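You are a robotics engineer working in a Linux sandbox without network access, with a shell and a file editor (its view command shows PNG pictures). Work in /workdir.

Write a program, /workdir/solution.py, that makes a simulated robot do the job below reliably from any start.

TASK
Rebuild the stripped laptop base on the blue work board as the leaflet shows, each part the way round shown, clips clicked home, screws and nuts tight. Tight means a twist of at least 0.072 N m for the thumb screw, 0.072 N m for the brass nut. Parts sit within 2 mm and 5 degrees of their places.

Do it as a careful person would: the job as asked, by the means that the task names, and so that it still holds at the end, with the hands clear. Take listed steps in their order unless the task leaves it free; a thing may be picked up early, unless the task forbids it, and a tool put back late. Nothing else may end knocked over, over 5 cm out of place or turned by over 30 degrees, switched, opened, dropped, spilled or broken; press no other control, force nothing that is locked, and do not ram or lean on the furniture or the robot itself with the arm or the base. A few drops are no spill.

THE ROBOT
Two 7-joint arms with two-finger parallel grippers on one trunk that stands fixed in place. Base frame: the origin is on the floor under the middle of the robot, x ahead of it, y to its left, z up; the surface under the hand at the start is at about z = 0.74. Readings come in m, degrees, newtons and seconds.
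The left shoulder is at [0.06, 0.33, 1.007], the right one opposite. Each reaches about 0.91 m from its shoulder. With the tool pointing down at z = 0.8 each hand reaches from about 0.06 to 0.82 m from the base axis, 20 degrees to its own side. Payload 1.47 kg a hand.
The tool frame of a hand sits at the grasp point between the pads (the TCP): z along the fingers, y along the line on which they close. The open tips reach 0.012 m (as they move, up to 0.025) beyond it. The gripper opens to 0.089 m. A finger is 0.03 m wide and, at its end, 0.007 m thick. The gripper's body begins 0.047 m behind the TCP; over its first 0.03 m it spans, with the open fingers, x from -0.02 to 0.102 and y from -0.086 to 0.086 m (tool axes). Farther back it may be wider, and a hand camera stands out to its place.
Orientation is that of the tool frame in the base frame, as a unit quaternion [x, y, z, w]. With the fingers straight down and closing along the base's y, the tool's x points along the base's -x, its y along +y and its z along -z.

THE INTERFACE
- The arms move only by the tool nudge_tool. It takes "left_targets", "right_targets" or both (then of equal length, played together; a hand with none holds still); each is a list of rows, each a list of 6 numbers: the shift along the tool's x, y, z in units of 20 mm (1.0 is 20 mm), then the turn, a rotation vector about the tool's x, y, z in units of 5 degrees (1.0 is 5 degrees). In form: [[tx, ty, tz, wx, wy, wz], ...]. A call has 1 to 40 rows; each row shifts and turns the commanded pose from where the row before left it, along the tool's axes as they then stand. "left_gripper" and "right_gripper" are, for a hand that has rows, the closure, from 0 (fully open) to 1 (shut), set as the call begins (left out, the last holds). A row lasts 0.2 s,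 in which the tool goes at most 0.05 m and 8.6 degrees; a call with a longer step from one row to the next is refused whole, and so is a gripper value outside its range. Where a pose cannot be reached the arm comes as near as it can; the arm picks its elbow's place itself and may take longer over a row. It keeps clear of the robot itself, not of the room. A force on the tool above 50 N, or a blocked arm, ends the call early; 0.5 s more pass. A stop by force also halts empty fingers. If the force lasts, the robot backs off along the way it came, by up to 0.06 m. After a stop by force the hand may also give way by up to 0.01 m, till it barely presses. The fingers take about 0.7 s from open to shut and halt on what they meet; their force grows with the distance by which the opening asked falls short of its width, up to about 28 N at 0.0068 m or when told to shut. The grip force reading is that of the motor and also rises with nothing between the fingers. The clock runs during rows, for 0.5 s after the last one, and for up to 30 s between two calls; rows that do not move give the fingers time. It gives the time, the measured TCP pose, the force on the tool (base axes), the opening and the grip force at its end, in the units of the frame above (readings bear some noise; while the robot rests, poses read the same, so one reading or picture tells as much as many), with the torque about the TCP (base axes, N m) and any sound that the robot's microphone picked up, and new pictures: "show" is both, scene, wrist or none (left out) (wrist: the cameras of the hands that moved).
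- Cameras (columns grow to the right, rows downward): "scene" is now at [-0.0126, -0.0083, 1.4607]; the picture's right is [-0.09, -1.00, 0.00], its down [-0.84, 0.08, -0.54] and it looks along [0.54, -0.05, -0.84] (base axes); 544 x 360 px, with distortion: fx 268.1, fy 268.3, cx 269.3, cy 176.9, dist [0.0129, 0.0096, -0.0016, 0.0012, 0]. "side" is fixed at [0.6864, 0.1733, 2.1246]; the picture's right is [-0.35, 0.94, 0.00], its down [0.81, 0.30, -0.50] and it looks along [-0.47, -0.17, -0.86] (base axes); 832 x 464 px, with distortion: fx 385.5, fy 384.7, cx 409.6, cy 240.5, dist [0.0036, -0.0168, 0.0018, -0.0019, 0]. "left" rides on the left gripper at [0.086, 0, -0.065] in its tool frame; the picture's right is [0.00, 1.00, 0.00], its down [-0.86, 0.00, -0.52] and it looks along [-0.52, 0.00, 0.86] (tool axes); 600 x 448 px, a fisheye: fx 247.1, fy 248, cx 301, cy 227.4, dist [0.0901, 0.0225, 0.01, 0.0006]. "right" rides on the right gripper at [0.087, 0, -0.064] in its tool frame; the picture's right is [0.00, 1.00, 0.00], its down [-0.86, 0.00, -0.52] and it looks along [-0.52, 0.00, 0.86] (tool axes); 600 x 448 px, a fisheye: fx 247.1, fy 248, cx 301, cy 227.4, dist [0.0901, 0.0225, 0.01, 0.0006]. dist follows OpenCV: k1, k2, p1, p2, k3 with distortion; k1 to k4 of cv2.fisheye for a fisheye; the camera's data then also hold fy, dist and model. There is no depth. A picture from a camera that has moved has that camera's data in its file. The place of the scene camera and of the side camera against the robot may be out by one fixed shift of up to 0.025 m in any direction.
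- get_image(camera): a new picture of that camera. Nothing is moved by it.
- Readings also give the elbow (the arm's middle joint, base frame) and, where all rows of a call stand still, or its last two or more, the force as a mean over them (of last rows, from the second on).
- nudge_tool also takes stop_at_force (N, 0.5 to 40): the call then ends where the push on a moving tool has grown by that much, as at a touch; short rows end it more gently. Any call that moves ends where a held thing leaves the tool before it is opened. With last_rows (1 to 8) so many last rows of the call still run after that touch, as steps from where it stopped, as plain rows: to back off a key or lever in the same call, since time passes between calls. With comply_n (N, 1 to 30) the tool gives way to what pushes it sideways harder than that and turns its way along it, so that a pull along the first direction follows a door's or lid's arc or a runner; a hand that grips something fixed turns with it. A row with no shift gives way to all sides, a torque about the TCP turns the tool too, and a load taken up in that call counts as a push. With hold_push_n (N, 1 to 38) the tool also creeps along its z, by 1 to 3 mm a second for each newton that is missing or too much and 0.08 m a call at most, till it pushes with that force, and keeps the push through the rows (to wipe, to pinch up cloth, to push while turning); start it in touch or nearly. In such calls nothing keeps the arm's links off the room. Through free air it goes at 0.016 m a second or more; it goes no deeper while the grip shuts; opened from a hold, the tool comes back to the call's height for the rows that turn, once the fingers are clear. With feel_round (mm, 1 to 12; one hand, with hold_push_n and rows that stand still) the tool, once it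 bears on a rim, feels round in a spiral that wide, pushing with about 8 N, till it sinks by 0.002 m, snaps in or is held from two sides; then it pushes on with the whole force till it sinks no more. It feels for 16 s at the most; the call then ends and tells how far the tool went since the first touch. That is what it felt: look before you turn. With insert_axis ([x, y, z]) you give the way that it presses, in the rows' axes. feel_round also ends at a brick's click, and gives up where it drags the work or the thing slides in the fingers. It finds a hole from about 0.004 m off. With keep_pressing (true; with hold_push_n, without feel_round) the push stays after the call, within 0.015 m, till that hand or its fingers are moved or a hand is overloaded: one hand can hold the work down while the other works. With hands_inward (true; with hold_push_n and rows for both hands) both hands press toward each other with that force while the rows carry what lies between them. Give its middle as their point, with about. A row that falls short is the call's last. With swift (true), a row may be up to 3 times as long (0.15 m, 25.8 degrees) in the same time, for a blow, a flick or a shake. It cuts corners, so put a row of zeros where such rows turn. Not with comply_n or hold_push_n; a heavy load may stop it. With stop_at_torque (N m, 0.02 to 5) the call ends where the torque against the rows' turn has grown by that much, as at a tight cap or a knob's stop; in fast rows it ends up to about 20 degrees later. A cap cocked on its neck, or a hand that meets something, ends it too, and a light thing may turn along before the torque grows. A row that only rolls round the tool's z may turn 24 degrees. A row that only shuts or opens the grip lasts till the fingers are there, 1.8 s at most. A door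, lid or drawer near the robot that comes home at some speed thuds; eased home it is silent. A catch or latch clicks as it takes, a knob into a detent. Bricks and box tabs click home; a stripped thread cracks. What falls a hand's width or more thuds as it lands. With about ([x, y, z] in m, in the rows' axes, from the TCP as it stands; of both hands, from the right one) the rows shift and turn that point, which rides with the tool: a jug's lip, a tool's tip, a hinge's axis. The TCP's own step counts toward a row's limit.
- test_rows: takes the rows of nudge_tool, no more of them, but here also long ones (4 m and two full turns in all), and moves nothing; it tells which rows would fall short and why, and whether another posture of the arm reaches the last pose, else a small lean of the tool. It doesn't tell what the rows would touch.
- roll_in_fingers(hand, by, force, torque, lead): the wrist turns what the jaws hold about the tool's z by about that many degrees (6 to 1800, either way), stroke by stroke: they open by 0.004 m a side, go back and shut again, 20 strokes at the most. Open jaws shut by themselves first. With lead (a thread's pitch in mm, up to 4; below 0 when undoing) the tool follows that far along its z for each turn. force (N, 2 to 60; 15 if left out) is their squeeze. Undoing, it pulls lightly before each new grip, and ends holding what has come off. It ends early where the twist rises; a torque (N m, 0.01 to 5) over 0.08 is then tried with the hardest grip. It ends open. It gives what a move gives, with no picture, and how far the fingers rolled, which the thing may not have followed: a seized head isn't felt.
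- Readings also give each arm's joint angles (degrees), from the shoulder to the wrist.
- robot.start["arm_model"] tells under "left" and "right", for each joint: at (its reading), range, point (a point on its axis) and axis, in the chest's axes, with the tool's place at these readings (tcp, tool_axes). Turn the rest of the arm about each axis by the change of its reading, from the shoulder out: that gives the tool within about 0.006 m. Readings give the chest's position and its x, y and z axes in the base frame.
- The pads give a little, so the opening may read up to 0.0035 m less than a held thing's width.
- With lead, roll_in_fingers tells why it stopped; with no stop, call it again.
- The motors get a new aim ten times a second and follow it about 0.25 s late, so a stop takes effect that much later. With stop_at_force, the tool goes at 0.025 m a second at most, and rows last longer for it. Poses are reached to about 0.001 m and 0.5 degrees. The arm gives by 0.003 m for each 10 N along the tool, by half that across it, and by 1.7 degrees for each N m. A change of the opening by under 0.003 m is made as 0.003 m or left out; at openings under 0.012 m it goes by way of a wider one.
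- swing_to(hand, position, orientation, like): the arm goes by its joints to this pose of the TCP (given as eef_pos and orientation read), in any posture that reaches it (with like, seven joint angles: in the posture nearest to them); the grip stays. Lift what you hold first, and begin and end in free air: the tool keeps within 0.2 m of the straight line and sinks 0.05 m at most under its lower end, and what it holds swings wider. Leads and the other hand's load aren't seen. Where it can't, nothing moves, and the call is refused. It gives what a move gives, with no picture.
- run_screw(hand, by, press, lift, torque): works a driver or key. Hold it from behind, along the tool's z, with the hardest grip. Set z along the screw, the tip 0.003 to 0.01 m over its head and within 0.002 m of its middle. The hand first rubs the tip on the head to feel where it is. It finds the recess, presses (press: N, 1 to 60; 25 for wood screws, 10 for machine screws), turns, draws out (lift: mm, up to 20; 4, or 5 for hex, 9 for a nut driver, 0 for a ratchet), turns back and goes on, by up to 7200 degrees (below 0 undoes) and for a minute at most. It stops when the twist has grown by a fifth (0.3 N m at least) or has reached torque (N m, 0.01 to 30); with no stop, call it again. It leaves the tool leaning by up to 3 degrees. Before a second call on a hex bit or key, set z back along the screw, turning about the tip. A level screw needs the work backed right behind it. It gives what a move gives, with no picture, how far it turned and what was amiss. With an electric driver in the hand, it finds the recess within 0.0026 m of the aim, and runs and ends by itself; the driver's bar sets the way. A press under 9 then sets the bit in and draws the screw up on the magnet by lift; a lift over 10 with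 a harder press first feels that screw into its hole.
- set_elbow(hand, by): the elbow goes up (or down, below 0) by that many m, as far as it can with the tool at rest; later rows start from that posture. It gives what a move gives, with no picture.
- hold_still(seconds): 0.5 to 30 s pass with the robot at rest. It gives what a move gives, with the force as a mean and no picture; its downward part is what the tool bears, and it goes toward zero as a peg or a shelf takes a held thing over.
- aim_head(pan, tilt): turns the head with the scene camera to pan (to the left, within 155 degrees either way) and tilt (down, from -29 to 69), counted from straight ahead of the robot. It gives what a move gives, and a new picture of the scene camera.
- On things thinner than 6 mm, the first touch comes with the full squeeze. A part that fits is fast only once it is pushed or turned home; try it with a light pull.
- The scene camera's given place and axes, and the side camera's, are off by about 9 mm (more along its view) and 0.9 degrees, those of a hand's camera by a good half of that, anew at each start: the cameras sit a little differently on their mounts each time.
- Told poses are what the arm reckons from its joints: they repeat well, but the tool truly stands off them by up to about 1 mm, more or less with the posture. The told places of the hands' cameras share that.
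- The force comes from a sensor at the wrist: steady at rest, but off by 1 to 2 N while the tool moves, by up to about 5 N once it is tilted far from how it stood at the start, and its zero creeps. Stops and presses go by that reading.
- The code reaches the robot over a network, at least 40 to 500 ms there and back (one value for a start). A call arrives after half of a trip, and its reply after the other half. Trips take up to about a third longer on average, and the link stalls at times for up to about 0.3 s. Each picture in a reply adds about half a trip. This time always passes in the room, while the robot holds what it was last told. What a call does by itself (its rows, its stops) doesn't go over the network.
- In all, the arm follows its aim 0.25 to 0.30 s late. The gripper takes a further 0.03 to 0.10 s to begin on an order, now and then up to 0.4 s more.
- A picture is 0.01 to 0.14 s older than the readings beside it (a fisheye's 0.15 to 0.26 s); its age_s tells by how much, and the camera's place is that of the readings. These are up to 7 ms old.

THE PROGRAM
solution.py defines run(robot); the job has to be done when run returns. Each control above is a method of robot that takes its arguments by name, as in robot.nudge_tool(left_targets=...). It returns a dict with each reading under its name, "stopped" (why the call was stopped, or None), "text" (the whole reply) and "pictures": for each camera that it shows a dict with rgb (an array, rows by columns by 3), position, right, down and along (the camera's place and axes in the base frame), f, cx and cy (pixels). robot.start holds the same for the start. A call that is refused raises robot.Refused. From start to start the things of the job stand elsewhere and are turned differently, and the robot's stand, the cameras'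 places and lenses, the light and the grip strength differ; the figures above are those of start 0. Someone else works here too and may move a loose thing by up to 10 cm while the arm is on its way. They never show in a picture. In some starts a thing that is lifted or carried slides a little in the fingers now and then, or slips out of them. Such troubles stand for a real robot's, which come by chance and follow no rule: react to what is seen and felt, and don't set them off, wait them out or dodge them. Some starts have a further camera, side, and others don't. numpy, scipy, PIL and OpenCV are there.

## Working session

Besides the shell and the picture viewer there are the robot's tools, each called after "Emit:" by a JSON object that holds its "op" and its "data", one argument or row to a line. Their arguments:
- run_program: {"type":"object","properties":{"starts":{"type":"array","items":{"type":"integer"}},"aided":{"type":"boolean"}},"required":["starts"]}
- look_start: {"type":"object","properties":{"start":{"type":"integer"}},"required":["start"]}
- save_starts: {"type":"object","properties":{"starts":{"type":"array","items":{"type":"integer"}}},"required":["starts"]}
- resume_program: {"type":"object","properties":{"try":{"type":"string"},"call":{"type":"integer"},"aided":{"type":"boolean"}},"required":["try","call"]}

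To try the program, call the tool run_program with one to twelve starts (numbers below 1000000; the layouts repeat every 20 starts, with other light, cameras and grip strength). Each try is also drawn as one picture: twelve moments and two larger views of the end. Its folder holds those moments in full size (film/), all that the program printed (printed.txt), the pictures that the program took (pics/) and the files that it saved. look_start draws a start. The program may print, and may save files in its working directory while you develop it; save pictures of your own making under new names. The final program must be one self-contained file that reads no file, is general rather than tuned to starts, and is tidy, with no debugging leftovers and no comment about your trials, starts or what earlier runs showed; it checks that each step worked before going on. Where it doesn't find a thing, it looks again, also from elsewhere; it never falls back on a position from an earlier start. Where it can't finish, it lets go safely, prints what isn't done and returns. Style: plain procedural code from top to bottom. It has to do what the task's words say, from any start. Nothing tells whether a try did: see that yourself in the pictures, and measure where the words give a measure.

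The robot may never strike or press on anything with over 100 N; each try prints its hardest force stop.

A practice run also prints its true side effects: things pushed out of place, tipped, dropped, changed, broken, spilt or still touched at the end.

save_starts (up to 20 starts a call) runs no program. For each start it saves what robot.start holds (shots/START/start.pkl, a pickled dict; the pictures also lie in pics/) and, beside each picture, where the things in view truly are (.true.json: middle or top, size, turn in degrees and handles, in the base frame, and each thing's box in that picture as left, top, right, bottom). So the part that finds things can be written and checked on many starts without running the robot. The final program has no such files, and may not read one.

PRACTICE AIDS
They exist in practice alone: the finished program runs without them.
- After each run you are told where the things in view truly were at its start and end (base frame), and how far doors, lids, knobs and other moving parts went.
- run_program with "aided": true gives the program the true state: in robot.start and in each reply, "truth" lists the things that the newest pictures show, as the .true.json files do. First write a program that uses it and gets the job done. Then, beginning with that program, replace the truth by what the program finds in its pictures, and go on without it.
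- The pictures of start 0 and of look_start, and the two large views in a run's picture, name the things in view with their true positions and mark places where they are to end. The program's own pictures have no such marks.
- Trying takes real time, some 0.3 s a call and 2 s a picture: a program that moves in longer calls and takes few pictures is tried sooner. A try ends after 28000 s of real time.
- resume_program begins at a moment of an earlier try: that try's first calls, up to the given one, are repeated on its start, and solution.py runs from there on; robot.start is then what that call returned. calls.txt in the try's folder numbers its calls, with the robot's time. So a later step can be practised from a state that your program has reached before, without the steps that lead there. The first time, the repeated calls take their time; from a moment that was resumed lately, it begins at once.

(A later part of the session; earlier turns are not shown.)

```bash
cd /workdir/dev; cat p2b_colour.py p2c_tones.py p3_fit.py p4_robot.py
```

```text
# ---------------------------------------------------------------- colours

# Usual brightness, blueness and greenness of each material, then the spread of each.
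COLOURS = {
    "any": (0.00, 0.10, 0.00, 0.90, 0.70, 0.30),
    "hole": (-0.80, 0.10, 0.00, 0.55, 0.70, 0.18),
    "shell": (-0.85, 0.05, -0.01, 0.38, 0.07, 0.03),
    "panel": (0.39, 0.05, 0.02, 0.14, 0.04, 0.02),
    "plastic": (-0.22, 0.09, 0.01, 0.38, 0.05, 0.03),
    "casing": (0.39, 0.11, 0.03, 0.12, 0.05, 0.02),
    "black": (-0.75, 0.20, 0.00, 0.33, 0.13, 0.03),
    "charcoal": (-0.62, 0.16, 0.00, 0.28, 0.05, 0.025),
    "bed": (-0.50, 0.16, 0.02, 0.25, 0.06, 0.06),
    "cream": (0.35, 0.00, 0.05, 0.25, 0.13, 0.04),
    "blue": (0.03, 0.96, 0.06, 0.23, 0.14, 0.04),
    "trim": (0.20, 0.12, 0.01, 0.30, 0.05, 0.02),
    "steel": (0.20, 0.10, 0.02, 0.42, 0.15, 0.06),
    "knurl": (0.08, 0.17, 0.01, 0.36, 0.10, 0.02),
    "thread": (-0.45, 0.15, 0.02, 0.30, 0.20, 0.04),
    "white": (0.56, 0.17, 0.00, 0.15, 0.04, 0.02),
    "gold": (0.23, -0.38, 0.15, 0.25, 0.18, 0.05),
    "orange": (0.07, -0.72, 0.15, 0.21, 0.17, 0.05),
    "red": (-0.17, -0.59, -0.35, 0.19, 0.21, 0.08),
    "green": (-0.13, 0.28, 0.30, 0.27, 0.09, 0.09),
    "ring": (0.09, -0.16, 0.02, 0.38, 0.27, 0.03),
    "copper": (0.05, -0.59, -0.03, 0.29, 0.16, 0.03),
    "fins": (-0.77, -0.33, -0.09, 0.37, 0.36, 0.06),
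    "brass": (0.00, -0.45, 0.18, 0.40, 0.18, 0.07),
    "pink": (0.35, -0.06, -0.16, 0.20, 0.05, 0.02),
    "board": (-0.10, 0.73, 0.02, 0.20, 0.06, 0.02),
    "table": (-0.16, 0.11, 0.01, 0.17, 0.06, 0.02),
    "dull brass": (-0.45, -0.20, 0.14, 0.35, 0.30, 0.06),
}
COLOUR_NAMES = list(COLOURS)
COLOUR_TABLE = np.array(list(COLOURS.values()), np.float32)


def tones_of(picture):
    """Brightness, blueness and greenness of each pixel, in light that is evened out by the blue board's colour."""
    small = cv2.resize(picture, None, fx=0.125, fy=0.125, interpolation=cv2.INTER_AREA) + 4
    logs = np.log(small)
    blueness = logs[..., 2] - logs[..., 0]
    board = (blueness > 0.45) & (blueness < 1.2) & (small[..., 1] > 40) & (small[..., 1] > small[..., 0] * 1.2)
    gains = np.ones(3)
    if board.sum() > 20:
        middle = np.median(logs[board], 0)
        board &= np.abs(logs - middle).max(2) < 0.5
        weight = cv2.GaussianBlur(board.astype(np.float32), (0, 0), 7)
        shading = cv2.GaussianBlur((logs - middle).mean(2) * board, (0, 0), 7) / (weight + 0.05)
        gains = np.exp(-cv2.resize(shading, picture.shape[1::-1]))[..., None] * (np.array([75, 115, 165]) / np.exp(middle))
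    red, green, blue = np.log(picture * gains + 10).astype(np.float32).transpose(2, 0, 1)
    return np.dstack([(red + green + blue) / 3 - 4.8, blue - red, green - (red + blue) / 2])


def likeness(tones, colours):
    table = COLOUR_TABLE[colours]
    return 0.1 + 0.9 * np.exp(-0.25 * np.sum(((tones - table[..., :3]) / table[..., 3:]) ** 2, -1))


def density(tones, middle, spread):
    """A bell with long tails: how usual these tones are for a colour."""
    return (1 + np.sum(((tones - middle) / spread) ** 2, -1) / 5) ** -4 / np.prod(spread, -1)


# ---------------------------------------------------------------- fitting a shape to pictures

def cast(solids, eye, targets):
    """First solid face on the line from the eye to each target: its colour, and the share of the way to it."""
    lines = targets - eye
    lengths = np.linalg.norm(lines, axis=1)
    nearest = np.full(len(targets), np.inf)
    colours = np.full(len(targets), COLOUR_NAMES.index("any"))
    for solid in solids:
        to_middle = solid["middle"] - eye
        near = np.flatnonzero(to_middle @ to_middle - (lines @ to_middle / lengths) ** 2 <= solid["radius"] ** 2)
        if len(near) == 0:
            continue
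        rates = lines[near] @ solid["normals"].T
        rates[np.abs(rates) < 1e-9] = 1e-9
        shares = (solid["limits"] - solid["normals"] @ eye) / rates
        entries = np.where(rates < 0, shares, -np.inf)
        faces = entries.argmax(1)
        entry = entries.max(1)
        hit = (entry > 0) & (entry < np.where(rates > 0, shares, np.inf).min(1)) & (entry < nearest[near])
        nearest[near[hit]] = entry[hit]
        colours[near[hit]] = np.array([COLOUR_NAMES.index(c) for c in solid["colours"]])[faces[hit]]
    return colours, nearest


def in_sight(view, points, blockers=()):
    """Which points lie in the usable part of the picture with no finger or other blocker before them."""
    pixels = project(view, points)
    height, width = view["tones"].shape[:2]
    seen = (pixels[:, 0] > 5) & (pixels[:, 0] < width - 6) & (pixels[:, 1] > 5) & (pixels[:, 1] < height - 6)
    if view["model"] == "fisheye":
        seen &= (np.hypot(pixels[:, 0] - width / 2, pixels[:, 1] - height / 2) < 0.49 * width) & (pixels[:, 1] < 0.87 * height)
    for solids, pose in list(view["blockers"]) + list(blockers):
        back = inverse(pose)
        seen &= cast(solids, carry(back, view["pose"][:3, 3]), carry(back, points))[1] > 1
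    return seen


def outline(solids, pose, view, blockers=(), most=450):
    """Points on the edges that the view shows, with each edge's direction and the colours to both sides."""
    eye = carry(inverse(pose), view["pose"][:3, 3])
    start, end, first, second, sharp = (np.array(column) for column in zip(*[e for s in solids for e in s["edges"]]))
    faces_first, faces_second = np.sum((eye - start) * first, 1) > 0, np.sum((eye - start) * second, 1) > 0
    shown = (faces_first != faces_second) | (faces_first & sharp)
    start, end = start[shown], end[shown]
    lengths = np.linalg.norm(end - start, axis=1)
    pixel = np.linalg.norm(start.mean(0) - eye) / view["f"]
    steps = np.arange(0.3 * pixel, lengths.sum(), max(1.2 * pixel, lengths.sum() / (2 * most)))
    index = np.searchsorted(np.cumsum(lengths), steps)
    along = unit(end - start)[index]
    points = end[index] - along * (np.cumsum(lengths)[index] - steps)[:, None]
    distances = np.linalg.norm(points - eye, axis=1)
    aside = unit(np.cross(along, points - eye)) * (distances / view["f"])[:, None]
    colours, shares = cast(solids, eye, np.r_[points - 1.2 * aside, points + 1.2 * aside, points - 0.2 * aside, points + 0.2 * aside])
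    colours, shares = colours.reshape(4, -1), shares.reshape(4, -1)
    keep = (shares[2:].min(0) > 1 - 1.5 / distances) & (colours[0] != colours[1]) & np.all(colours[:2] == colours[2:], 0)
    keep &= in_sight(view, carry(pose, points), blockers)
    return points[keep], along[keep], aside[keep], colours[0, keep], colours[1, keep]


def edge_strengths(solids, pose, view, reach, blockers=()):
    """For each outline point, how much the picture looks like that edge at steps along its normal."""
    points, along, aside, before, after = outline(solids, pose, view, blockers)
    if len(points) < 8:
        return None
    pixels = project(view, carry(pose, points))
    tangents = unit(project(view, carry(pose, points + 0.1 * along)) - pixels)
    normals = np.c_[-tangents[:, 1], tangents[:, 0]]
    normals *= np.sign(np.sum(normals * (project(view, carry(pose, points + aside)) - pixels), 1))[:, None]
    steps = np.arange(-reach - 2, reach + 2.01, 0.5)
    line = pixels[:, None] + normals[:, None] * steps[:, None]
    grey = sum(sample(view["picture"], line + tangents[:, None] * k) for k in (-0.8, 0, 0.8)) / 3
    slopes = np.linalg.norm(grey[:, 5:-3] - grey[:, 3:-5], axis=2)
    tones = sample(view["tones"], line)
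    match = 1.0
    for near, far, colours, beyond in ((tones[:, :-8], tones[:, 8:], before, after), (tones[:, 8:], tones[:, :-8], after, before)):
        match = match * likeness(near, colours[:, None])
        match[beyond == 0] *= 1.05 - 0.6 * likeness(far[beyond == 0], colours[beyond == 0, None])
    return {"points": points, "pixels": pixels, "normals": normals, "steps": steps[4:-4], "slopes": slopes,
            "strengths": slopes / (slopes + 12) * match}


def edge_offsets(edges, expected, reach):
    """The likeliest place of each edge along its normal, to a fraction of a pixel, and its weight."""
    slopes, steps = edges["slopes"], edges["steps"]
    peaks = np.zeros(slopes.shape, bool)
    peaks[:, 1:-1] = (slopes[:, 1:-1] >= slopes[:, :-2]) & (slopes[:, 1:-1] > slopes[:, 2:])
    rated = edges["strengths"] * peaks / (1 + ((steps - expected[:, None]) / reach) ** 4)
    rows, best = np.arange(len(slopes)), np.clip(rated.argmax(1), 1, len(steps) - 2)
    left, middle, right = slopes[rows, best - 1], slopes[rows, best], slopes[rows, best + 1]
    return steps[best] + 0.25 * np.clip((left - right) / np.minimum(left - 2 * middle + right, -1e-6), -1, 1), rated[rows, best]


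def common_offset(edges, reach):
    """The shift of the whole outline in the picture that suits all edges best, as offsets along the normals."""
    grid = np.arange(-reach, reach + 0.1, 0.75)
    shifts = np.array([(u, v) for u in grid for v in grid if math.hypot(u, v) <= reach])
    offsets = edges["normals"] @ shifts.T
    columns = np.clip(np.rint((offsets - edges["steps"][0]) * 2).astype(int), 0, len(edges["steps"]) - 1)
    totals = np.take_along_axis(edges["strengths"], columns, 1).sum(0)
    return offsets[:, np.argmax(totals * (1 - 0.1 * np.sum(shifts ** 2, 1) / reach ** 2))]


def adjust(scene, spreads, reaches, searches=True):
    """Least squares on edges. scene(values) lists (solids, pose, view, blockers); spreads are the values' priors.

    Returns the values and the share of outline points that ended on an edge of the picture."""
    spreads = np.array(spreads, float)
    values, agreement = np.zeros(len(spreads)), 0.0
    for stage, reach in enumerate(reaches):
        found = []
        for number, (solids, pose, view, blockers) in enumerate(scene(values)):
            edges = edge_strengths(solids, pose, view, reach + 1, blockers)
            if edges:
                rough = searches and stage == 0
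                expected = common_offset(edges, reach) if rough else np.zeros(len(edges["points"]))
                offsets, weights = edge_offsets(edges, expected, min(reach, 2.5) if rough else reach)
                found.append((number, edges, offsets, weights))
        if not found:
            return values, 0.0

        def misses(trial):
            placed = scene(trial)
            return np.concatenate([np.sum((project(placed[n][2], carry(placed[n][1], e["points"])) - e["pixels"]) * e["normals"], 1) - o
                                   for n, e, o, _ in found])

        weights = np.concatenate([w for *_, w in found])
        errors = misses(values)
        rates = np.array([(misses(values + 0.01 * step) - errors) / 0.01 for step in np.eye(len(values))]).T
        change = np.zeros(len(values))
        for softness in np.geomspace(reach, max(0.4, reach / 4), 5):
            trust = 2 * weights / (1 + ((errors + rates @ change) / softness) ** 2)
            change = -np.linalg.solve((rates.T * trust) @ rates + np.diag(spreads ** -2), (rates.T * trust) @ errors + values / spreads ** 2)
        values = values + change
        agreement = float(np.mean(np.minimum(weights / 0.15, 1) * np.exp(-(errors + rates @ change) ** 2)))
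    return values, agreement


def fit(solids, pose, views, spreads, reaches=(6, 3, 2, 1.5), axes=np.eye(4), blockers=()):
    """Refines a pose. The spreads limit its shifts along and turns about the given axes, through its middle."""
    corners = np.concatenate([s["corners"] for s in solids])
    pivot = shift(*carry(pose, corners.mean(0)))
    pivot[:3, :3] = axes[:3, :3]
    local = inverse(pivot) @ pose

    def moved(values):
        return pivot @ shift(*values[:3]) @ spin(values[3:]) @ local

    values, agreement = adjust(lambda v: [(solids, moved(v), view, blockers) for view in views], spreads, reaches)
    return moved(values), agreement


# ---------------------------------------------------------------- moving the hands

HANDS = ("left", "right")
DOWN = np.diag([-1.0, 1.0, -1.0, 1.0])
FULL_GAP = 88.8
REACH = 712.0

world = {}


def ask(control, **arguments):
    """Makes a call and keeps its readings. A call that is refused counts as stopped."""
    try:
        reply = getattr(world["robot"], control)(**arguments)
    except world["robot"].Refused as refusal:
        reply = {**world["robot"].hold_still(seconds=0.5), "stopped": "refused", "text": f"stopped: {refusal}"}
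    world["readings"].update(reply)
    world["snapped"] |= bool(re.search("heard:.*(snap|click)", reply["text"]))
    world["aims"].pop(arguments.get("hand"), None)
    return reply


def side_of(hand):
    return 1 if hand == "left" else -1


def other_hand(hand):
    return HANDS[1 - HANDS.index(hand)]


def reading(hand, name):
    return np.array(world["readings"][f"{hand}_{name}"], float)


def tool_pose(hand):
    pose = shift(*1000 * reading(hand, "eef_pos"))
    pose[:3, :3] = Rotation.from_quat(reading(hand, "orientation")).as_matrix()
    return pose


def gap_of(hand):
    return 1000 * float(reading(hand, "finger_gap"))


def tip_length(gap):
    """How far the fingertips reach beyond the tool's point; they swing on an arc as they close."""
    return math.sqrt(54.5 ** 2 - (gap / 2 - 8.5) ** 2) - 29


def fingers(gap, margin=0.0):
    """The two fingers as solids in the tool's frame: pad, backing and link."""
    solids = []
    for half_width, inner, outer, behind, length in ((15, 0, 7, 0, 40), (11, 7, 14, 17, 43), (20, 3, 48, 45, 50)):
        end = tip_length(gap) - behind + margin
        for side in (1, -1):
            y0, y1 = sorted([side * (gap / 2 + inner - margin), side * (gap / 2 + outer + margin)])
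            solids.append(box(-half_width - margin, half_width + margin, y0, y1, end - length, end, "black"))
    return solids


def from_shoulder(hand, point):
    """Distance and bearing of a point from a hand's shoulder, seen from above."""
    x, y = np.array(point[:2]) - 1000 * np.array(world["readings"]["arm_model"][hand]["point"][0][:2])
    return math.hypot(x, y), math.degrees(math.atan2(y, x))


def wrist_angle(hand, pose):
    """The turn of the wrist that a pose needs, from 0 to 360; the wrist cannot pass from one end to the other."""
    return (yaw_of(pose @ DOWN) - from_shoulder(hand, pose[:3, 3])[1]) % 360


def present_wrist_angle(hand):
    joint = reading(hand, "joint angles")[6]
    by_joint = 180 + side_of(hand) * joint
    return by_joint + wrap(wrist_angle(hand, tool_pose(hand)) - by_joint)


def upright(hand, point, wrist):
    """The tool pointing down at a point, with the wrist at the given angle."""
    return shift(*point) @ turn("z", wrist + from_shoulder(hand, point)[1]) @ DOWN


def aim_of(hand):
    """The pose that the motors aim at. Rows count from it, and the tool stands within a millimetre of it."""
    return world["aims"].get(hand, tool_pose(hand))


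def aim_after(hand, poses, text):
    """Where the motors aim after a call that was to go through these poses."""
    tool, aim = tool_pose(hand), poses[-1]
    if "row's line" in text:
        row = min(int(re.search(r"stopped in row (\d+)", text)[1]), len(poses) - 1)
        way = unit((poses[row] - poses[row - 1])[:3, 3])
        aim = shift(*way * (way @ (tool - poses[row])[:3, 3])) @ poses[row]
        return aim if close(aim, tool, 2, 2) else tool
    if "stopped" in text or "out of reach" in text:
        return tool
    if np.linalg.norm(reading(hand, "force")) > 3 or not close(poses[-3:][0], aim, 10, 4):
        return aim if close(aim, tool, 6, 4) else tool
    off = inverse(aim) @ tool
    return aim @ shift(*0.25 * off[:3, 3]) @ spin(0.25 * rotation_of(off)) if close(aim, tool, 1.4, 1.5) else tool


def play(poses, **options):
    """One call: each hand goes from its aim, the first of its poses, through the others, one row for each."""
    for hand, mine in poses.items():
        steps = [inverse(before) @ after for before, after in zip(mine, mine[1:])]
        options[f"{hand}_targets"] = [np.round(np.r_[step[:3, 3] / 20, rotation_of(step) / 5], 6).tolist() for step in steps]
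    reply = ask("nudge_tool", **options)
    for hand, mine in poses.items():
        world["aims"][hand] = tool_pose(hand) if "hold_push_n" in options else aim_after(hand, mine, reply["text"])
    return reply


def poses_through(hand, stops, stride):
    """Poses a row apart that lead from a hand's aim through the given stops, turning the way that its wrist allows."""
    poses, wrist = [aim_of(hand)], present_wrist_angle(hand)
    for stop in stops:
        start = poses[-1]
        yaws = [yaw_of(pose @ DOWN) for pose in (start, stop)]
        leans = [rotation_of(turn("z", -yaw) @ pose @ DOWN) for yaw, pose in zip(yaws, (start, stop))]
        sweep = from_shoulder(hand, stop[:3, 3])[1] - from_shoulder(hand, start[:3, 3])[1]
        twist = wrap(yaws[1] - yaws[0])
        if abs(wrist + twist - sweep - 180) > max(192, abs(wrist - 180) + 8):
            twist -= math.copysign(360, wrist + twist - sweep - 180)
        wrist += twist - sweep
        way = stop[:3, 3] - start[:3, 3]
        count = math.ceil(max(np.linalg.norm(way) / stride, math.hypot(twist, np.linalg.norm(leans[1] - leans[0])) / 8.2, 1))
        for share in np.arange(1, count + 1) / count:
            poses.append(shift(*start[:3, 3] + share * way) @ turn("z", yaws[0] + share * twist)
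                         @ spin(leans[0] + share * (leans[1] - leans[0])) @ DOWN)
    return poses


def closure(gap):
    return float(np.clip(1 - gap / FULL_GAP, 0, 1))


def move(paths, gaps=None, stride=45.0, rest=0, **options):
    """Takes each hand through its list of stops, then rests for some rows. Returns the last reply."""
    poses = {hand: poses_through(hand, stops, stride) for hand, stops in paths.items()}
    count = max(len(mine) for mine in poses.values()) + rest
    poses = {hand: mine + mine[-1:] * (count - len(mine)) for hand, mine in poses.items()}
    options.update({f"{hand}_gripper": closure(gap) for hand, gap in (gaps or {}).items()})
    for first in range(0, count - 1, 40):
        reply = play({hand: mine[first:first + 41] for hand, mine in poses.items()}, **options)
        if reply["stopped"] or "out of reach" in reply["text"]:
            break
    return reply


def stay(hand, rows, **options):
    return play({hand: [aim_of(hand)] * (rows + 1)}, **options)


def set_gap(hand, gap):
    return stay(hand, 1, **{f"{hand}_gripper": closure(gap)})


def advance(hand, pose, force, stride=2.0):
    """Goes toward a pose till it meets a force. Returns how far short of the pose it ended."""
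    move({hand: [pose]}, stride=stride, stop_at_force=force)
    return float((pose[:3, 3] - tool_pose(hand)[:3, 3]) @ pose[:3, 2])


def withdraw(hand, distance, rest=0):
    move({hand: [aim_of(hand) @ shift(0, 0, -distance)]}, stride=8, rest=rest)


def pushed(hand, pose, depth):
    """The aim that presses straight down from a pose; under load the arm also gives outward, away from its shoulder."""
    outward = turn("z", from_shoulder(hand, pose[:3, 3])[1])[:3, 0]
    return shift(*-depth * (0.5 * outward + [0, 0, 1])) @ pose


def roll(hand, point, wrist, gap, offset=0, **options):
    """Sets the fingers, then turns the upright tool about a point, offset from it along its x, till the wrist stands at an angle."""
    first = present_wrist_angle(hand)
    angles = np.linspace(first, wrist, 2 + int(abs(wrist - first) / (8 if offset else 23)))
    poses = [upright(hand, point, angle) @ shift(offset, 0, 0) for angle in angles]
    return play({hand: [aim_of(hand)] * 2 + poses}, **{f"{hand}_gripper": closure(gap)}, **options)


def flipped(hand):
    """Whether the tool points down with the wrist turned over, which leaves it little room to turn."""
    return tilt_of(tool_pose(hand) @ DOWN) < 10 and abs(reading(hand, "joint angles")[4]) > 75


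def wound_up(hand):
    """Whether an empty hand points down with the shoulder's joints turned far against each other, near their ends."""
    joints = reading(hand, "joint angles")
    return tilt_of(tool_pose(hand) @ DOWN) < 10 and reading(hand, "grasp_force") < 5 and max(abs(joints[0] - 10), abs(joints[2])) > 100


def swing(hand, pose):
    """Goes by the joints to a pose in free air, with the elbow above the line from shoulder to hand."""
    side = side_of(hand)
    like = [-side * from_shoulder(hand, pose[:3, 3])[1], 5, 0, 110, 0, 65, side * (wrist_angle(hand, pose) - 180)]
    orientation = Rotation.from_matrix(pose[:3, :3]).as_quat().tolist()
    if ask("swing_to", hand=hand, position=(pose[:3, 3] / 1000).tolist(), orientation=orientation, like=like)["stopped"] == "refused":
        move({hand: [pose]})
```

```bash
cd /workdir/dev; cat p5_look.py p6_calib.py
```

```text
# ---------------------------------------------------------------- looking for things

def lines_of_sight(view):
    """The direction in which each pixel looks, in the camera's axes."""
    angles = np.radians(np.arange(0, 88 if view["model"] == "fisheye" else 60, 0.25))
    ahead = np.c_[np.sin(angles), 0 * angles, np.cos(angles)]
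    radii = (project({**view, "pose": np.eye(4)}, ahead)[:, 0] - view["cx"]) / view["f"]
    rows, columns = np.indices(view["picture"].shape[:2])
    x, y = (columns - view["cx"]) / view["f"], (rows - view["cy"]) / view["fy"]
    radius = np.hypot(x, y) + 1e-9
    angle = np.interp(radius, radii, angles)
    return np.dstack([x / radius * np.sin(angle), y / radius * np.sin(angle), np.cos(angle)]).astype(np.float32)


def colour_density(tones, colours):
    table = COLOUR_TABLE[colours]
    return density(tones, table[..., :3], table[..., 3:])


def ground_density(tones):
    """How usual each pixel's tones are for bare board or table, going by the pixels round it."""
    coarse = cv2.medianBlur(np.clip(tones[::4, ::4] * 64 + 128.5, 0, 255).astype(np.uint8), 13)
    coarse = (coarse.astype(np.float32) - 128) / 64
    grounds = [COLOUR_NAMES.index(c) for c in ("board", "table")]
    likes = [np.clip(2.5 * likeness(coarse, c) - 0.5, 0, 1).astype(np.float32) for c in grounds]
    total = np.ones(tones.shape[:2], np.float32)
    for ground, like in zip(grounds, likes):
        weight = cv2.GaussianBlur(like, (0, 0), 1.5)
        local = cv2.GaussianBlur(coarse * like[..., None], (0, 0), 1.5) / (weight[..., None] + 1e-6)
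        local, weight, other = (cv2.resize(image, tones.shape[1::-1]) for image in (local, weight, 1 - np.maximum(*likes)))
        lit = density(tones, local, np.float32([0.08, 0.05, 0.03]))
        shaded = density(tones, local - np.float32([0.2, 0, 0]), np.float32([0.16, 0.06, 0.03]))
        total += np.minimum(4 * weight, 1) * (0.7 * lit + 0.2 * shaded) + 0.4 * other * colour_density(tones, ground)
    return total


def make_view(camera, picture):
    view = {key: picture[key] for key in ("f", "fy", "cx", "cy", "dist", "model")}
    view.update(camera=camera, pose=shift(*1000 * np.array(picture["position"])), blockers=[], picture=picture["rgb"].astype(np.float32))
    view["pose"][:3, :3] = np.array([picture["right"], picture["down"], picture["along"]]).T
    view["tones"] = tones_of(view["picture"])
    if camera in HANDS:
        view["tool"] = tool_pose(camera)
        view["pose"] = view["tool"] @ world["mounts"].setdefault(camera, inverse(view["tool"]) @ view["pose"])
        view["blockers"] = [(fingers(gap_of(camera), 0.6), view["tool"])]
    if camera not in world["rays"]:
        world["rays"][camera] = lines_of_sight(view)
    return view


def look(camera):
    return make_view(camera, ask("get_image", camera=camera)["pictures"][camera])


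def level_of_board():
    return world["board"]["pose"][2, 3] - 3


def heights_under(points, things):
    """The top of the table, the board or whichever of these things stands under each point."""
    tops = np.full(len(points), level_of_board() - 8)
    eye = points.mean(0) + [0, 0, 1e5]
    for thing in [world["board"], *things]:
        back = inverse(thing["pose"])
        shares = cast(solids_of(thing), carry(back, eye), carry(back, points))[1]
        hit = np.isfinite(shares)
        tops[hit] = np.maximum(tops[hit], eye[2] + shares[hit] * (points[hit, 2] - eye[2]))
    return tops


def highest_near(points, things, margin):
    """The highest top within a margin of each point, for very many points at once."""
    low = points[..., :2].reshape(-1, 2).min(0) - margin
    cells = np.rint((points[..., :2] - low) / 1.5).astype(int)
    grid = np.indices(cells.reshape(-1, 2).max(0) + margin + 1)
    tops = heights_under(np.c_[low + 1.5 * grid.reshape(2, -1).T, np.zeros(grid[0].size)], things).reshape(grid[0].shape)
    reach = cv2.getStructuringElement(cv2.MORPH_ELLIPSE, (2 * round(margin / 1.5) + 1,) * 2)
    return cv2.dilate(tops, reach)[cells[..., 0], cells[..., 1]]


def built():
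    return [thing for thing in world["things"] if thing.get("fitted")]


def clearance(name, pose, margin=0):
    """How far a thing at this pose is over the ground, with its outline widened by a margin."""
    corners = corners_of(SHAPES[name], pose)
    outward = unit((corners - middle_of(name, pose)) * [1, 1, 0])
    return (corners[:, 2] - heights_under(corners + margin * outward, built())).min()


def unrest(name, pose):
    """How far a thing at this pose would float over the ground, or be sunk into it."""
    return max(-clearance(name, pose, -2), clearance(name, pose, 2), 0)


def board_before(name, pose):
    """The board as a blocker, if a thing reaches down behind its edge."""
    low = name in SMALL and corners_of(SHAPES[name], pose)[:, 2].min() < level_of_board() - 4
    return [(SHAPES["board"], shift(0, 0, -0.5) @ world["board"]["pose"])] if low else []


def covered(solids, pose, view, step=1, blockers=()):
    """The rows and columns of the pixels that a shape covers, with its colours and distances there."""
    height, width = view["tones"].shape[:2]
    pixels = project(view, corners_of(solids, pose))
    margin = 2 + 0.1 * np.ptp(pixels, axis=0).max()
    low = np.maximum(pixels.min(0) - margin, 0).astype(int) // step * step
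    high = np.maximum(np.minimum(pixels.max(0) + margin, [width, height]).astype(int), low)
    rows, columns = (grid.ravel() for grid in np.mgrid[low[1]:high[1]:step, low[0]:high[0]:step])
    camera = inverse(pose) @ view["pose"]
    colours, distances = cast(solids, camera[:3, 3], carry(camera, world["rays"][view["camera"]][rows, columns]))
    hit = np.isfinite(distances)
    for others, place in blockers:
        camera = inverse(place) @ view["pose"]
        hit &= distances < cast(others, camera[:3, 3], carry(camera, world["rays"][view["camera"]][rows, columns]))[1]
    return rows[hit], columns[hit], colours[hit], distances[hit]


def usual_of(view):
    """For each pixel, how well it is explained without a further thing; 0 where the view shows nothing of use."""
    if "usual" not in view:
        view["usual"] = ground_density(view["tones"])
        rays = world["rays"][view["camera"]][::4, ::4]
        seen = in_sight(view, carry(view["pose"], 400 * rays.reshape(-1, 3))).reshape(rays.shape[:2])
        view["usual"] *= cv2.resize(seen.astype(np.uint8), view["usual"].shape[::-1], interpolation=cv2.INTER_NEAREST)
    return view["usual"]


def explain(things, view, sure):
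    """Marks known things in a view, so that they are not taken for others. The surer, the less may lie on them."""
    usual = usual_of(view)
    nearest, shown = np.full(usual.shape, np.inf), np.full(usual.shape, -1)
    for thing in things:
        rows, columns, colours, distances = covered(solids_of(thing), thing["pose"], view, 2)
        front = distances < nearest[rows, columns]
        nearest[rows[front], columns[front]], shown[rows[front], columns[front]] = distances[front], colours[front]
    usual[(cv2.dilate(np.uint8(shown >= 0), np.ones((2, 2))) > 0) & (usual > 0)] = sure
    for colour in np.unique(shown[shown >= 0]):
        mask = (cv2.dilate(np.uint8(shown == colour), np.ones((5, 5))) > 0) & (usual > 0)
        usual[mask] = np.maximum(usual[mask], colour_density(view["tones"][mask], colour) + sure)


def evidence(view, rows, columns, colours):
    """How much better these pixels suit the given colours than what is expected there anyway."""
    usual = usual_of(view)[rows, columns]
    return np.clip(np.log((colour_density(view["tones"][rows, columns], colours) + 0.3) / (usual + 1e-3)), -3, 3) * (usual > 0)


def pixels_at(view, points):
    height, width = view["tones"].shape[:2]
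    pixels = np.rint(project(view, points)).astype(int)
    return np.clip(pixels[..., 1], 0, height - 1), np.clip(pixels[..., 0], 0, width - 1)


def stencil(name, lie):
    """A lying thing seen from above: points with their colours and weights. Those round its rim weigh against it."""
    solids = SHAPES[name]
    corners = corners_of(solids, lie)
    lie = shift(*-middle_of(name, lie)[:2], -corners[:, 2].min()) @ lie
    low, high = corners_of(solids, lie).min(0), corners_of(solids, lie).max(0)
    step = math.sqrt(np.prod(high[:2] - low[:2]) / {"heat sink": 500, "base": 400}.get(name, 40 + 1.2 * max(high - low)))
    x, y = np.meshgrid(*[np.arange(-2.5 * step, h - l + 3 * step, step) + l for l, h in zip(low[:2], high[:2])])
    floor, eye = np.c_[x.ravel(), y.ravel(), 0 * x.ravel()], np.array([0, 0, 5000.0])
    colours, shares = cast(solids, carry(inverse(lie), eye), carry(inverse(lie), floor))
    inside = np.isfinite(shares)
    away = cv2.distanceTransform((~inside).reshape(x.shape).astype(np.uint8), cv2.DIST_L2, 3).ravel()
    rim = (away > 1.5) & (away < 2.5) if step < 3 else (away > 0) & (away < 1.5)
    floor[:, 2] = np.where(inside, 5000 * (1 - shares), high[2] / 2)
    counts = np.bincount(colours[inside])
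    weights = counts[colours[inside]] ** -0.4
    return {"lie": lie, "points": np.r_[floor[inside], floor[rim]], "size": np.sort(high[:2] - low[:2]),
            "colours": np.r_[colours[inside], np.full(rim.sum(), counts.argmax())],
            "weights": np.r_[weights / weights.sum(), np.full(rim.sum(), -1.4 / rim.sum())]}


def rate_places(pattern, places, view, level):
    """How well a stencil suits a view at each place, given as x, y and yaw."""
    cos, sin = np.cos(np.radians(places[:, 2:])), np.sin(np.radians(places[:, 2:]))
    x, y, z = pattern["points"].T
    points = np.stack([places[:, :1] + cos * x - sin * y, places[:, 1:2] + sin * x + cos * y, level + z + 0 * cos], -1)
    marks = evidence(view, *pixels_at(view, points), pattern["colours"])
    return np.where(pattern["weights"] < 0, np.maximum(marks, 0), marks) @ pattern["weights"]


def view_costs(views, points):
    """For each view and point, a figure that is low where the point is seen from near and from above."""
    costs = []
    for view in views:
        lines = view["pose"][:3, 3] - points
        seen = usual_of(view)[pixels_at(view, points)] > 0
        for dx, dy in ((15, 15), (15, -15), (-15, 15), (-15, -15)):
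            seen = seen * (1 - 0.2 * (usual_of(view)[pixels_at(view, points + [dx, dy, 0])] == 0))
        costs.append(np.sum(lines ** 2, 1) / np.maximum(lines[:, 2], 1) / (seen + 1e-6))
    return np.array(costs)


def best_apart(name, rated_places, size, count, variety):
    """The best-rated places, each a rating, a place and a view: up to variety of them, turned differently, at any one spot."""
    chosen = []
    for item in sorted(rated_places, key=lambda item: -item[0]):
        near = [place for _, place, _ in chosen if math.dist(place[:2], item[1][:2]) < 5 + 0.55 * size]
        if len(chosen) < count and len(near) < variety and all(abs(wrap(place[2] - item[1][2], PERIODS.get(name, 360))) > 55 for place in near):
            chosen.append(item)
    return chosen


def candidates(name, views, centre, extent, level, count, variety=2):
    """The likeliest rough poses of a thing that lies at about this level, within an extent of the centre.

    For each way of lying it gives up to count poses, and up to variety of them at any one spot."""
    poses = []
    for lie in LIES.get(name, [np.eye(4)]) + FALLEN_LIES.get(name, []) * world["upset"]:
        pattern = stencil(name, lie)
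        step = min(max(2.5, pattern["size"][0] / 6), 6 if name == "heat sink" else 30)
        steps = np.array([step, step, min(30, math.degrees(2.2 * step / pattern["size"][1]))])
        x, y = np.meshgrid(*[np.arange(-e, e + step / 2, step) + c for c, e in zip(centre, extent)])
        points = np.c_[x.ravel(), y.ravel(), np.full(x.size, level + 5)]
        costs = view_costs(views, points)
        found, refined = [], []
        for number, view in enumerate(views):
            mine = points[(costs.argmin(0) == number) & (costs.min(0) < 1e4)]
            spots = mine[:, None] + np.array([(u, v, 0) for u in (-1, 0, 1) for v in (-1, 0, 1)]) * step * 1.2
            marks = np.max([evidence(view, *pixels_at(view, spots), c) for c in set(pattern["colours"])], 0)
            mine = mine[np.mean(marks > -0.3, 1) > 0.4]
            places = np.array([(*point[:2], yaw) for point in mine for yaw in np.arange(0, 360, steps[2])]).reshape(-1, 3)
            if len(places):
                ratings = np.concatenate([rate_places(pattern, places[i:i + 2000], view, level) for i in range(0, len(places), 2000)])
                found += [(ratings[i], places[i], view) for i in np.argsort(-ratings)[:1000] if ratings[i] > -0.6]
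        for rating, place, view in best_apart(name, found, pattern["size"][1], 3 * count + 3, variety + 1):
            for share in 0.5 ** np.arange(1, math.log2(step) + 1):
                trials = place + share * steps * (np.indices((5, 5, 3)).reshape(3, -1).T - [2, 2, 1])
                ratings = rate_places(pattern, trials, view, level)
                rating, place = ratings.max(), trials[ratings.argmax()]
            refined.append((rating, place, view))
        for _, place, _ in best_apart(name, refined, pattern["size"][1], count, variety):
            poses.append(shift(*place[:2], level) @ turn("z", place[2]) @ pattern["lie"])
    return poses


def best_views(name, pose, views, count):
    costs = view_costs(views, middle_of(name, pose)[None])[:, 0]
    return [views[i] for i in np.argsort(costs)[:count] if costs[i] < 2.2 * costs.min()]


def suitability(name, pose, views):
    """How well the colours of the views suit a thing at this pose, less how far its main colour spills over its rim."""
    step = 3 if name in ("base", "mainboard", "battery") else 1
    marks, kinds, spills = [], [], []
    for view in views:
        rows, columns, colours, _ = covered(SHAPES[name], pose, view, step, board_before(name, pose))
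        seen = usual_of(view)[rows, columns] > 0
        if seen.sum() > 15:
            mask = np.ones(view["usual"].shape, np.uint8)
            mask[rows, columns] = 0
            away = cv2.distanceTransform(mask, cv2.DIST_L2, 3)
            marks.append(evidence(view, rows[seen], columns[seen], colours[seen]))
            kinds.append(colours[seen])
            spills.append(evidence(view, *np.nonzero((away > 1.5 + step) & (away < 4 + step)), np.bincount(colours).argmax()))
    if not marks:
        return -3.0
    kinds = np.concatenate(kinds)
    return float(np.average(np.concatenate(marks), weights=np.bincount(kinds)[kinds] ** -0.4) - np.maximum(np.concatenate(spills), 0).mean())


def brightness_round(pose, view, radii, angles, heights):
    """A view's brightness at points round a thing's axis; the angles count from the side toward the camera."""
    eye = carry(inverse(pose), view["pose"][:3, 3])
    angles = math.atan2(eye[1], eye[0]) + np.radians(angles)
    points = np.stack(np.broadcast_arrays(radii * np.cos(angles), radii * np.sin(angles), heights), -1)
    return sample(view["tones"], project(view, carry(pose, points)))[..., 0]


def ribbing(pose, view):
    """How clearly a view shows the ribs on the side of a screw's head, from 0 to 1."""
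    grey = brightness_round(pose, view, 6.15, np.linspace(-48, 48, 25), np.linspace(3.2, 8.4, 8)[:, None])
    bends = grey[:, 2:-2] - (grey[:, :-4] + grey[:, 4:]) / 2
    return float(np.clip(np.median(np.abs(bends.mean(0))) / (0.03 + np.median(bends.std(0))) - 0.25, 0, 1))


def shows_collar(pose, views):
    """Whether the slanting views show a dark arc on top of a standing nut: its collar, which belongs underneath."""
    slanting = [view for view in views if unit(carry(inverse(pose), view["pose"][:3, 3]))[2] < 0.88]
    profiles = [brightness_round(pose, view, np.arange(2.5, 6, 0.5)[:, None], np.arange(-50, 51, 5), 10).mean(1) for view in slanting]
    return bool(profiles) and np.mean([(grey[0] + grey[-1]) / 2 - grey[2:5].min() for grey in profiles]) > 0.11


def rated(name, pose, views, spreads, reaches):
    """Fits a thing to the views and rates the result."""
    pose, agreement = fit(SHAPES[name], pose, views, spreads, reaches, blockers=board_before(name, pose))
    rating = suitability(name, pose, views) + 4 * agreement
    if name in SMALL:
        rating -= 0.2 * np.clip(unrest(name, pose) - 1, 0, 6)
    if name == "screw":
        rating += 2.5 * max(ribbing(pose, view) for view in views) - 1
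    return {"name": name, "pose": pose, "rating": rating, "agreement": agreement, "fallen": False}


def sighting_of(name, pose, views):
    """Finds how high a thing lies on the first view's line of sight, and fits it from there."""
    eye = views[0]["pose"][:3, 3] - middle_of(name, pose)
    reach = max(3.5, 2.5 * views[0]["f"] / np.linalg.norm(eye))
    spreads = [3, 3, 3, 6, 6, 6] if len(views) > 1 else [3, 3, 1, 3, 3, 6]
    if name in SMALL:
        drop = level_of_board() - corners_of(SHAPES[name], pose)[:, 2].min()
        lifts = [shift(*eye * rise / eye[2]) @ pose for rise in {round(rise) for rise in (drop, drop - 8, -clearance(name, pose, -2), 0)}]
        pose = max(lifts, key=lambda lifted: suitability(name, lifted, views) - 0.2 * min(unrest(name, lifted), 7))
        spreads[2] /= 3
    elif len(views) > 1:
        lifts = [shift(*eye * rise / eye[2]) @ pose for rise in (0, -8, -4, 4, 8, 14)]
        pose = max(lifts, key=lambda lifted: suitability(name, lifted, views[1:]))
    return rated(name, pose, views, spreads, (reach, reach, 2.5, 1.5))


def find(name, views, centre, extent, level, count=4, variety=2):
    """Sightings of a thing, the best first."""
    poses = candidates(name, views, centre, extent, level, count, variety)
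    return sorted((sighting_of(name, pose, best_views(name, pose, views, 3)) for pose in poses), key=rating_of, reverse=True)


def rating_of(sighting):
    return sighting["rating"]


def agreement_with(name, pose, view):
    return fit(SHAPES[name], pose, [view], [0.3] * 6, (1.5,), blockers=board_before(name, pose))[1]


def laid_flat(name, pose):
    """The pose, turned about the thing's middle till the thing lies level."""
    up = pose[2, :3] * ([1, 1, 0] if name in ROUND and abs(pose[2, 2]) < 0.7 else np.abs(pose[2, :3]) == np.abs(pose[2, :3]).max())
    axis, middle = np.cross(pose[:3, :3] @ unit(up), [0, 0, 1]), middle_of(name, pose)
    return shift(*middle) @ spin(unit(axis) * math.degrees(math.asin(np.linalg.norm(axis)))) @ shift(*-middle) @ pose


def examine(thing, views):
    """The best sighting of a thing at about its last known place, with all the poses that look alike tried out.

    The first view is from above; it alone tells which way a screw points."""
    name, known = thing["name"], thing["pose"]
    judges = views[:1] if name == "screw" else views
    extent, count = ((45, 45), 3) if thing.get("fallen") else ((14, 14), 2)
    poses = [known] + candidates(name, views[:1], middle_of(name, known)[:2], extent, corners_of(SHAPES[name], known)[:, 2].min(), count)
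    best = max((sighting_of(name, pose, judges) for pose in poses), key=rating_of)
    centre = shift(*SHAPES[name][0]["middle"])
    start = shift(*middle_of(name, best["pose"])) if name in ROUND else best["pose"] @ centre
    others = [sighting_of(name, start @ change @ inverse(centre), judges) for change in LOOKALIKES.get(name, [turn("z", 180)])]
    best = max([best] + others, key=rating_of)
    if len(judges) < len(views):
        best = sighting_of(name, best["pose"], views)
    level = rated(name, laid_flat(name, best["pose"]), views, [2, 2, 2 if len(views) > 1 else 0.5, 0.1, 0.1, 4], (3, 2, 1.5))
    note("examined", name, len(views), best["rating"], best["agreement"], best["pose"], "level", level["rating"], level["pose"], sorted([round(o["rating"], 1) for o in others])[-3:])
    if level["rating"] > best["rating"] - (1.5 if name == "cell" and unrest(name, level["pose"]) < 1 else 0.3):
        best = level
    if name == "nut" and abs(best["pose"][2, 2]) > 0.7:
        standing = best["pose"] @ UPENDED if best["pose"][2, 2] < 0 else best["pose"]
        best["pose"] = standing @ UPENDED if thing.get("upended") or shows_collar(standing, views) else standing
    if name in ROUND:
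        best["pose"] = frame(best["pose"][:3, 3], best["pose"][:3, 2], known[:3, 0] + 0.01 * known[:3, 1])
    return best


# ---------------------------------------------------------------- calibrating the hand cameras

def remounted(view, mount):
    return {**view, "pose": view["tool"] @ mount}


def solve_mount(views, base):
    """How a hand's camera really sits, and where the base lies, from views of the base at several wrist angles."""
    solids, mount, spreads = SHAPES["base"], world["mounts"][views[0]["camera"]], np.array([8, 8, 8, 1, 1, 1, 20, 20, 0.05, 0.1, 0.1, 5])
    marks = np.array([(60, 0, 0), (-60, 0, 0), (0, -120, 0), (0, 60, 0)])

    def changed(values):
        return mount @ shift(*values[:3]) @ spin(values[3:6]), base @ shift(*values[6:9]) @ spin(values[9:])

    def misses(values):
        trial, pose = changed(values)
        gaps = [carry(view["tool"] @ trial @ from_camera, marks) - carry(pose, marks) for view, from_camera in seen]
        return np.r_[np.ravel(gaps), values / spreads]

    def scene(values):
        trial, pose = changed(values)
        return [(solids, pose, remounted(view, trial), ()) for view in views]

    for _ in range(2):
        seen = []
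        for view in (remounted(view, mount) for view in views):
            guesses = [base] + candidates("base", [view], base[:2, 3], (30, 30), base[2, 3] - 3, 1)
            pose, agreement = max((fit(solids, guess, [view], [8, 8, 8, 1.5, 1.5, 2], (16, 8, 4, 2, 1.5)) for guess in guesses), key=lambda f: f[1])
            if agreement > 0.45:
                seen.append((view, inverse(view["pose"]) @ pose))
        mount, base = changed(least_squares(misses, np.zeros(12), loss="soft_l1", f_scale=0.5).x)
    values, agreement = adjust(scene, [3, 3, 3, 1, 1, 1, 3, 3, 0.01, 0.05, 0.05, 1], (3, 2, 1.5), False)
    return (*changed(values), agreement * len(seen) / len(views))
```

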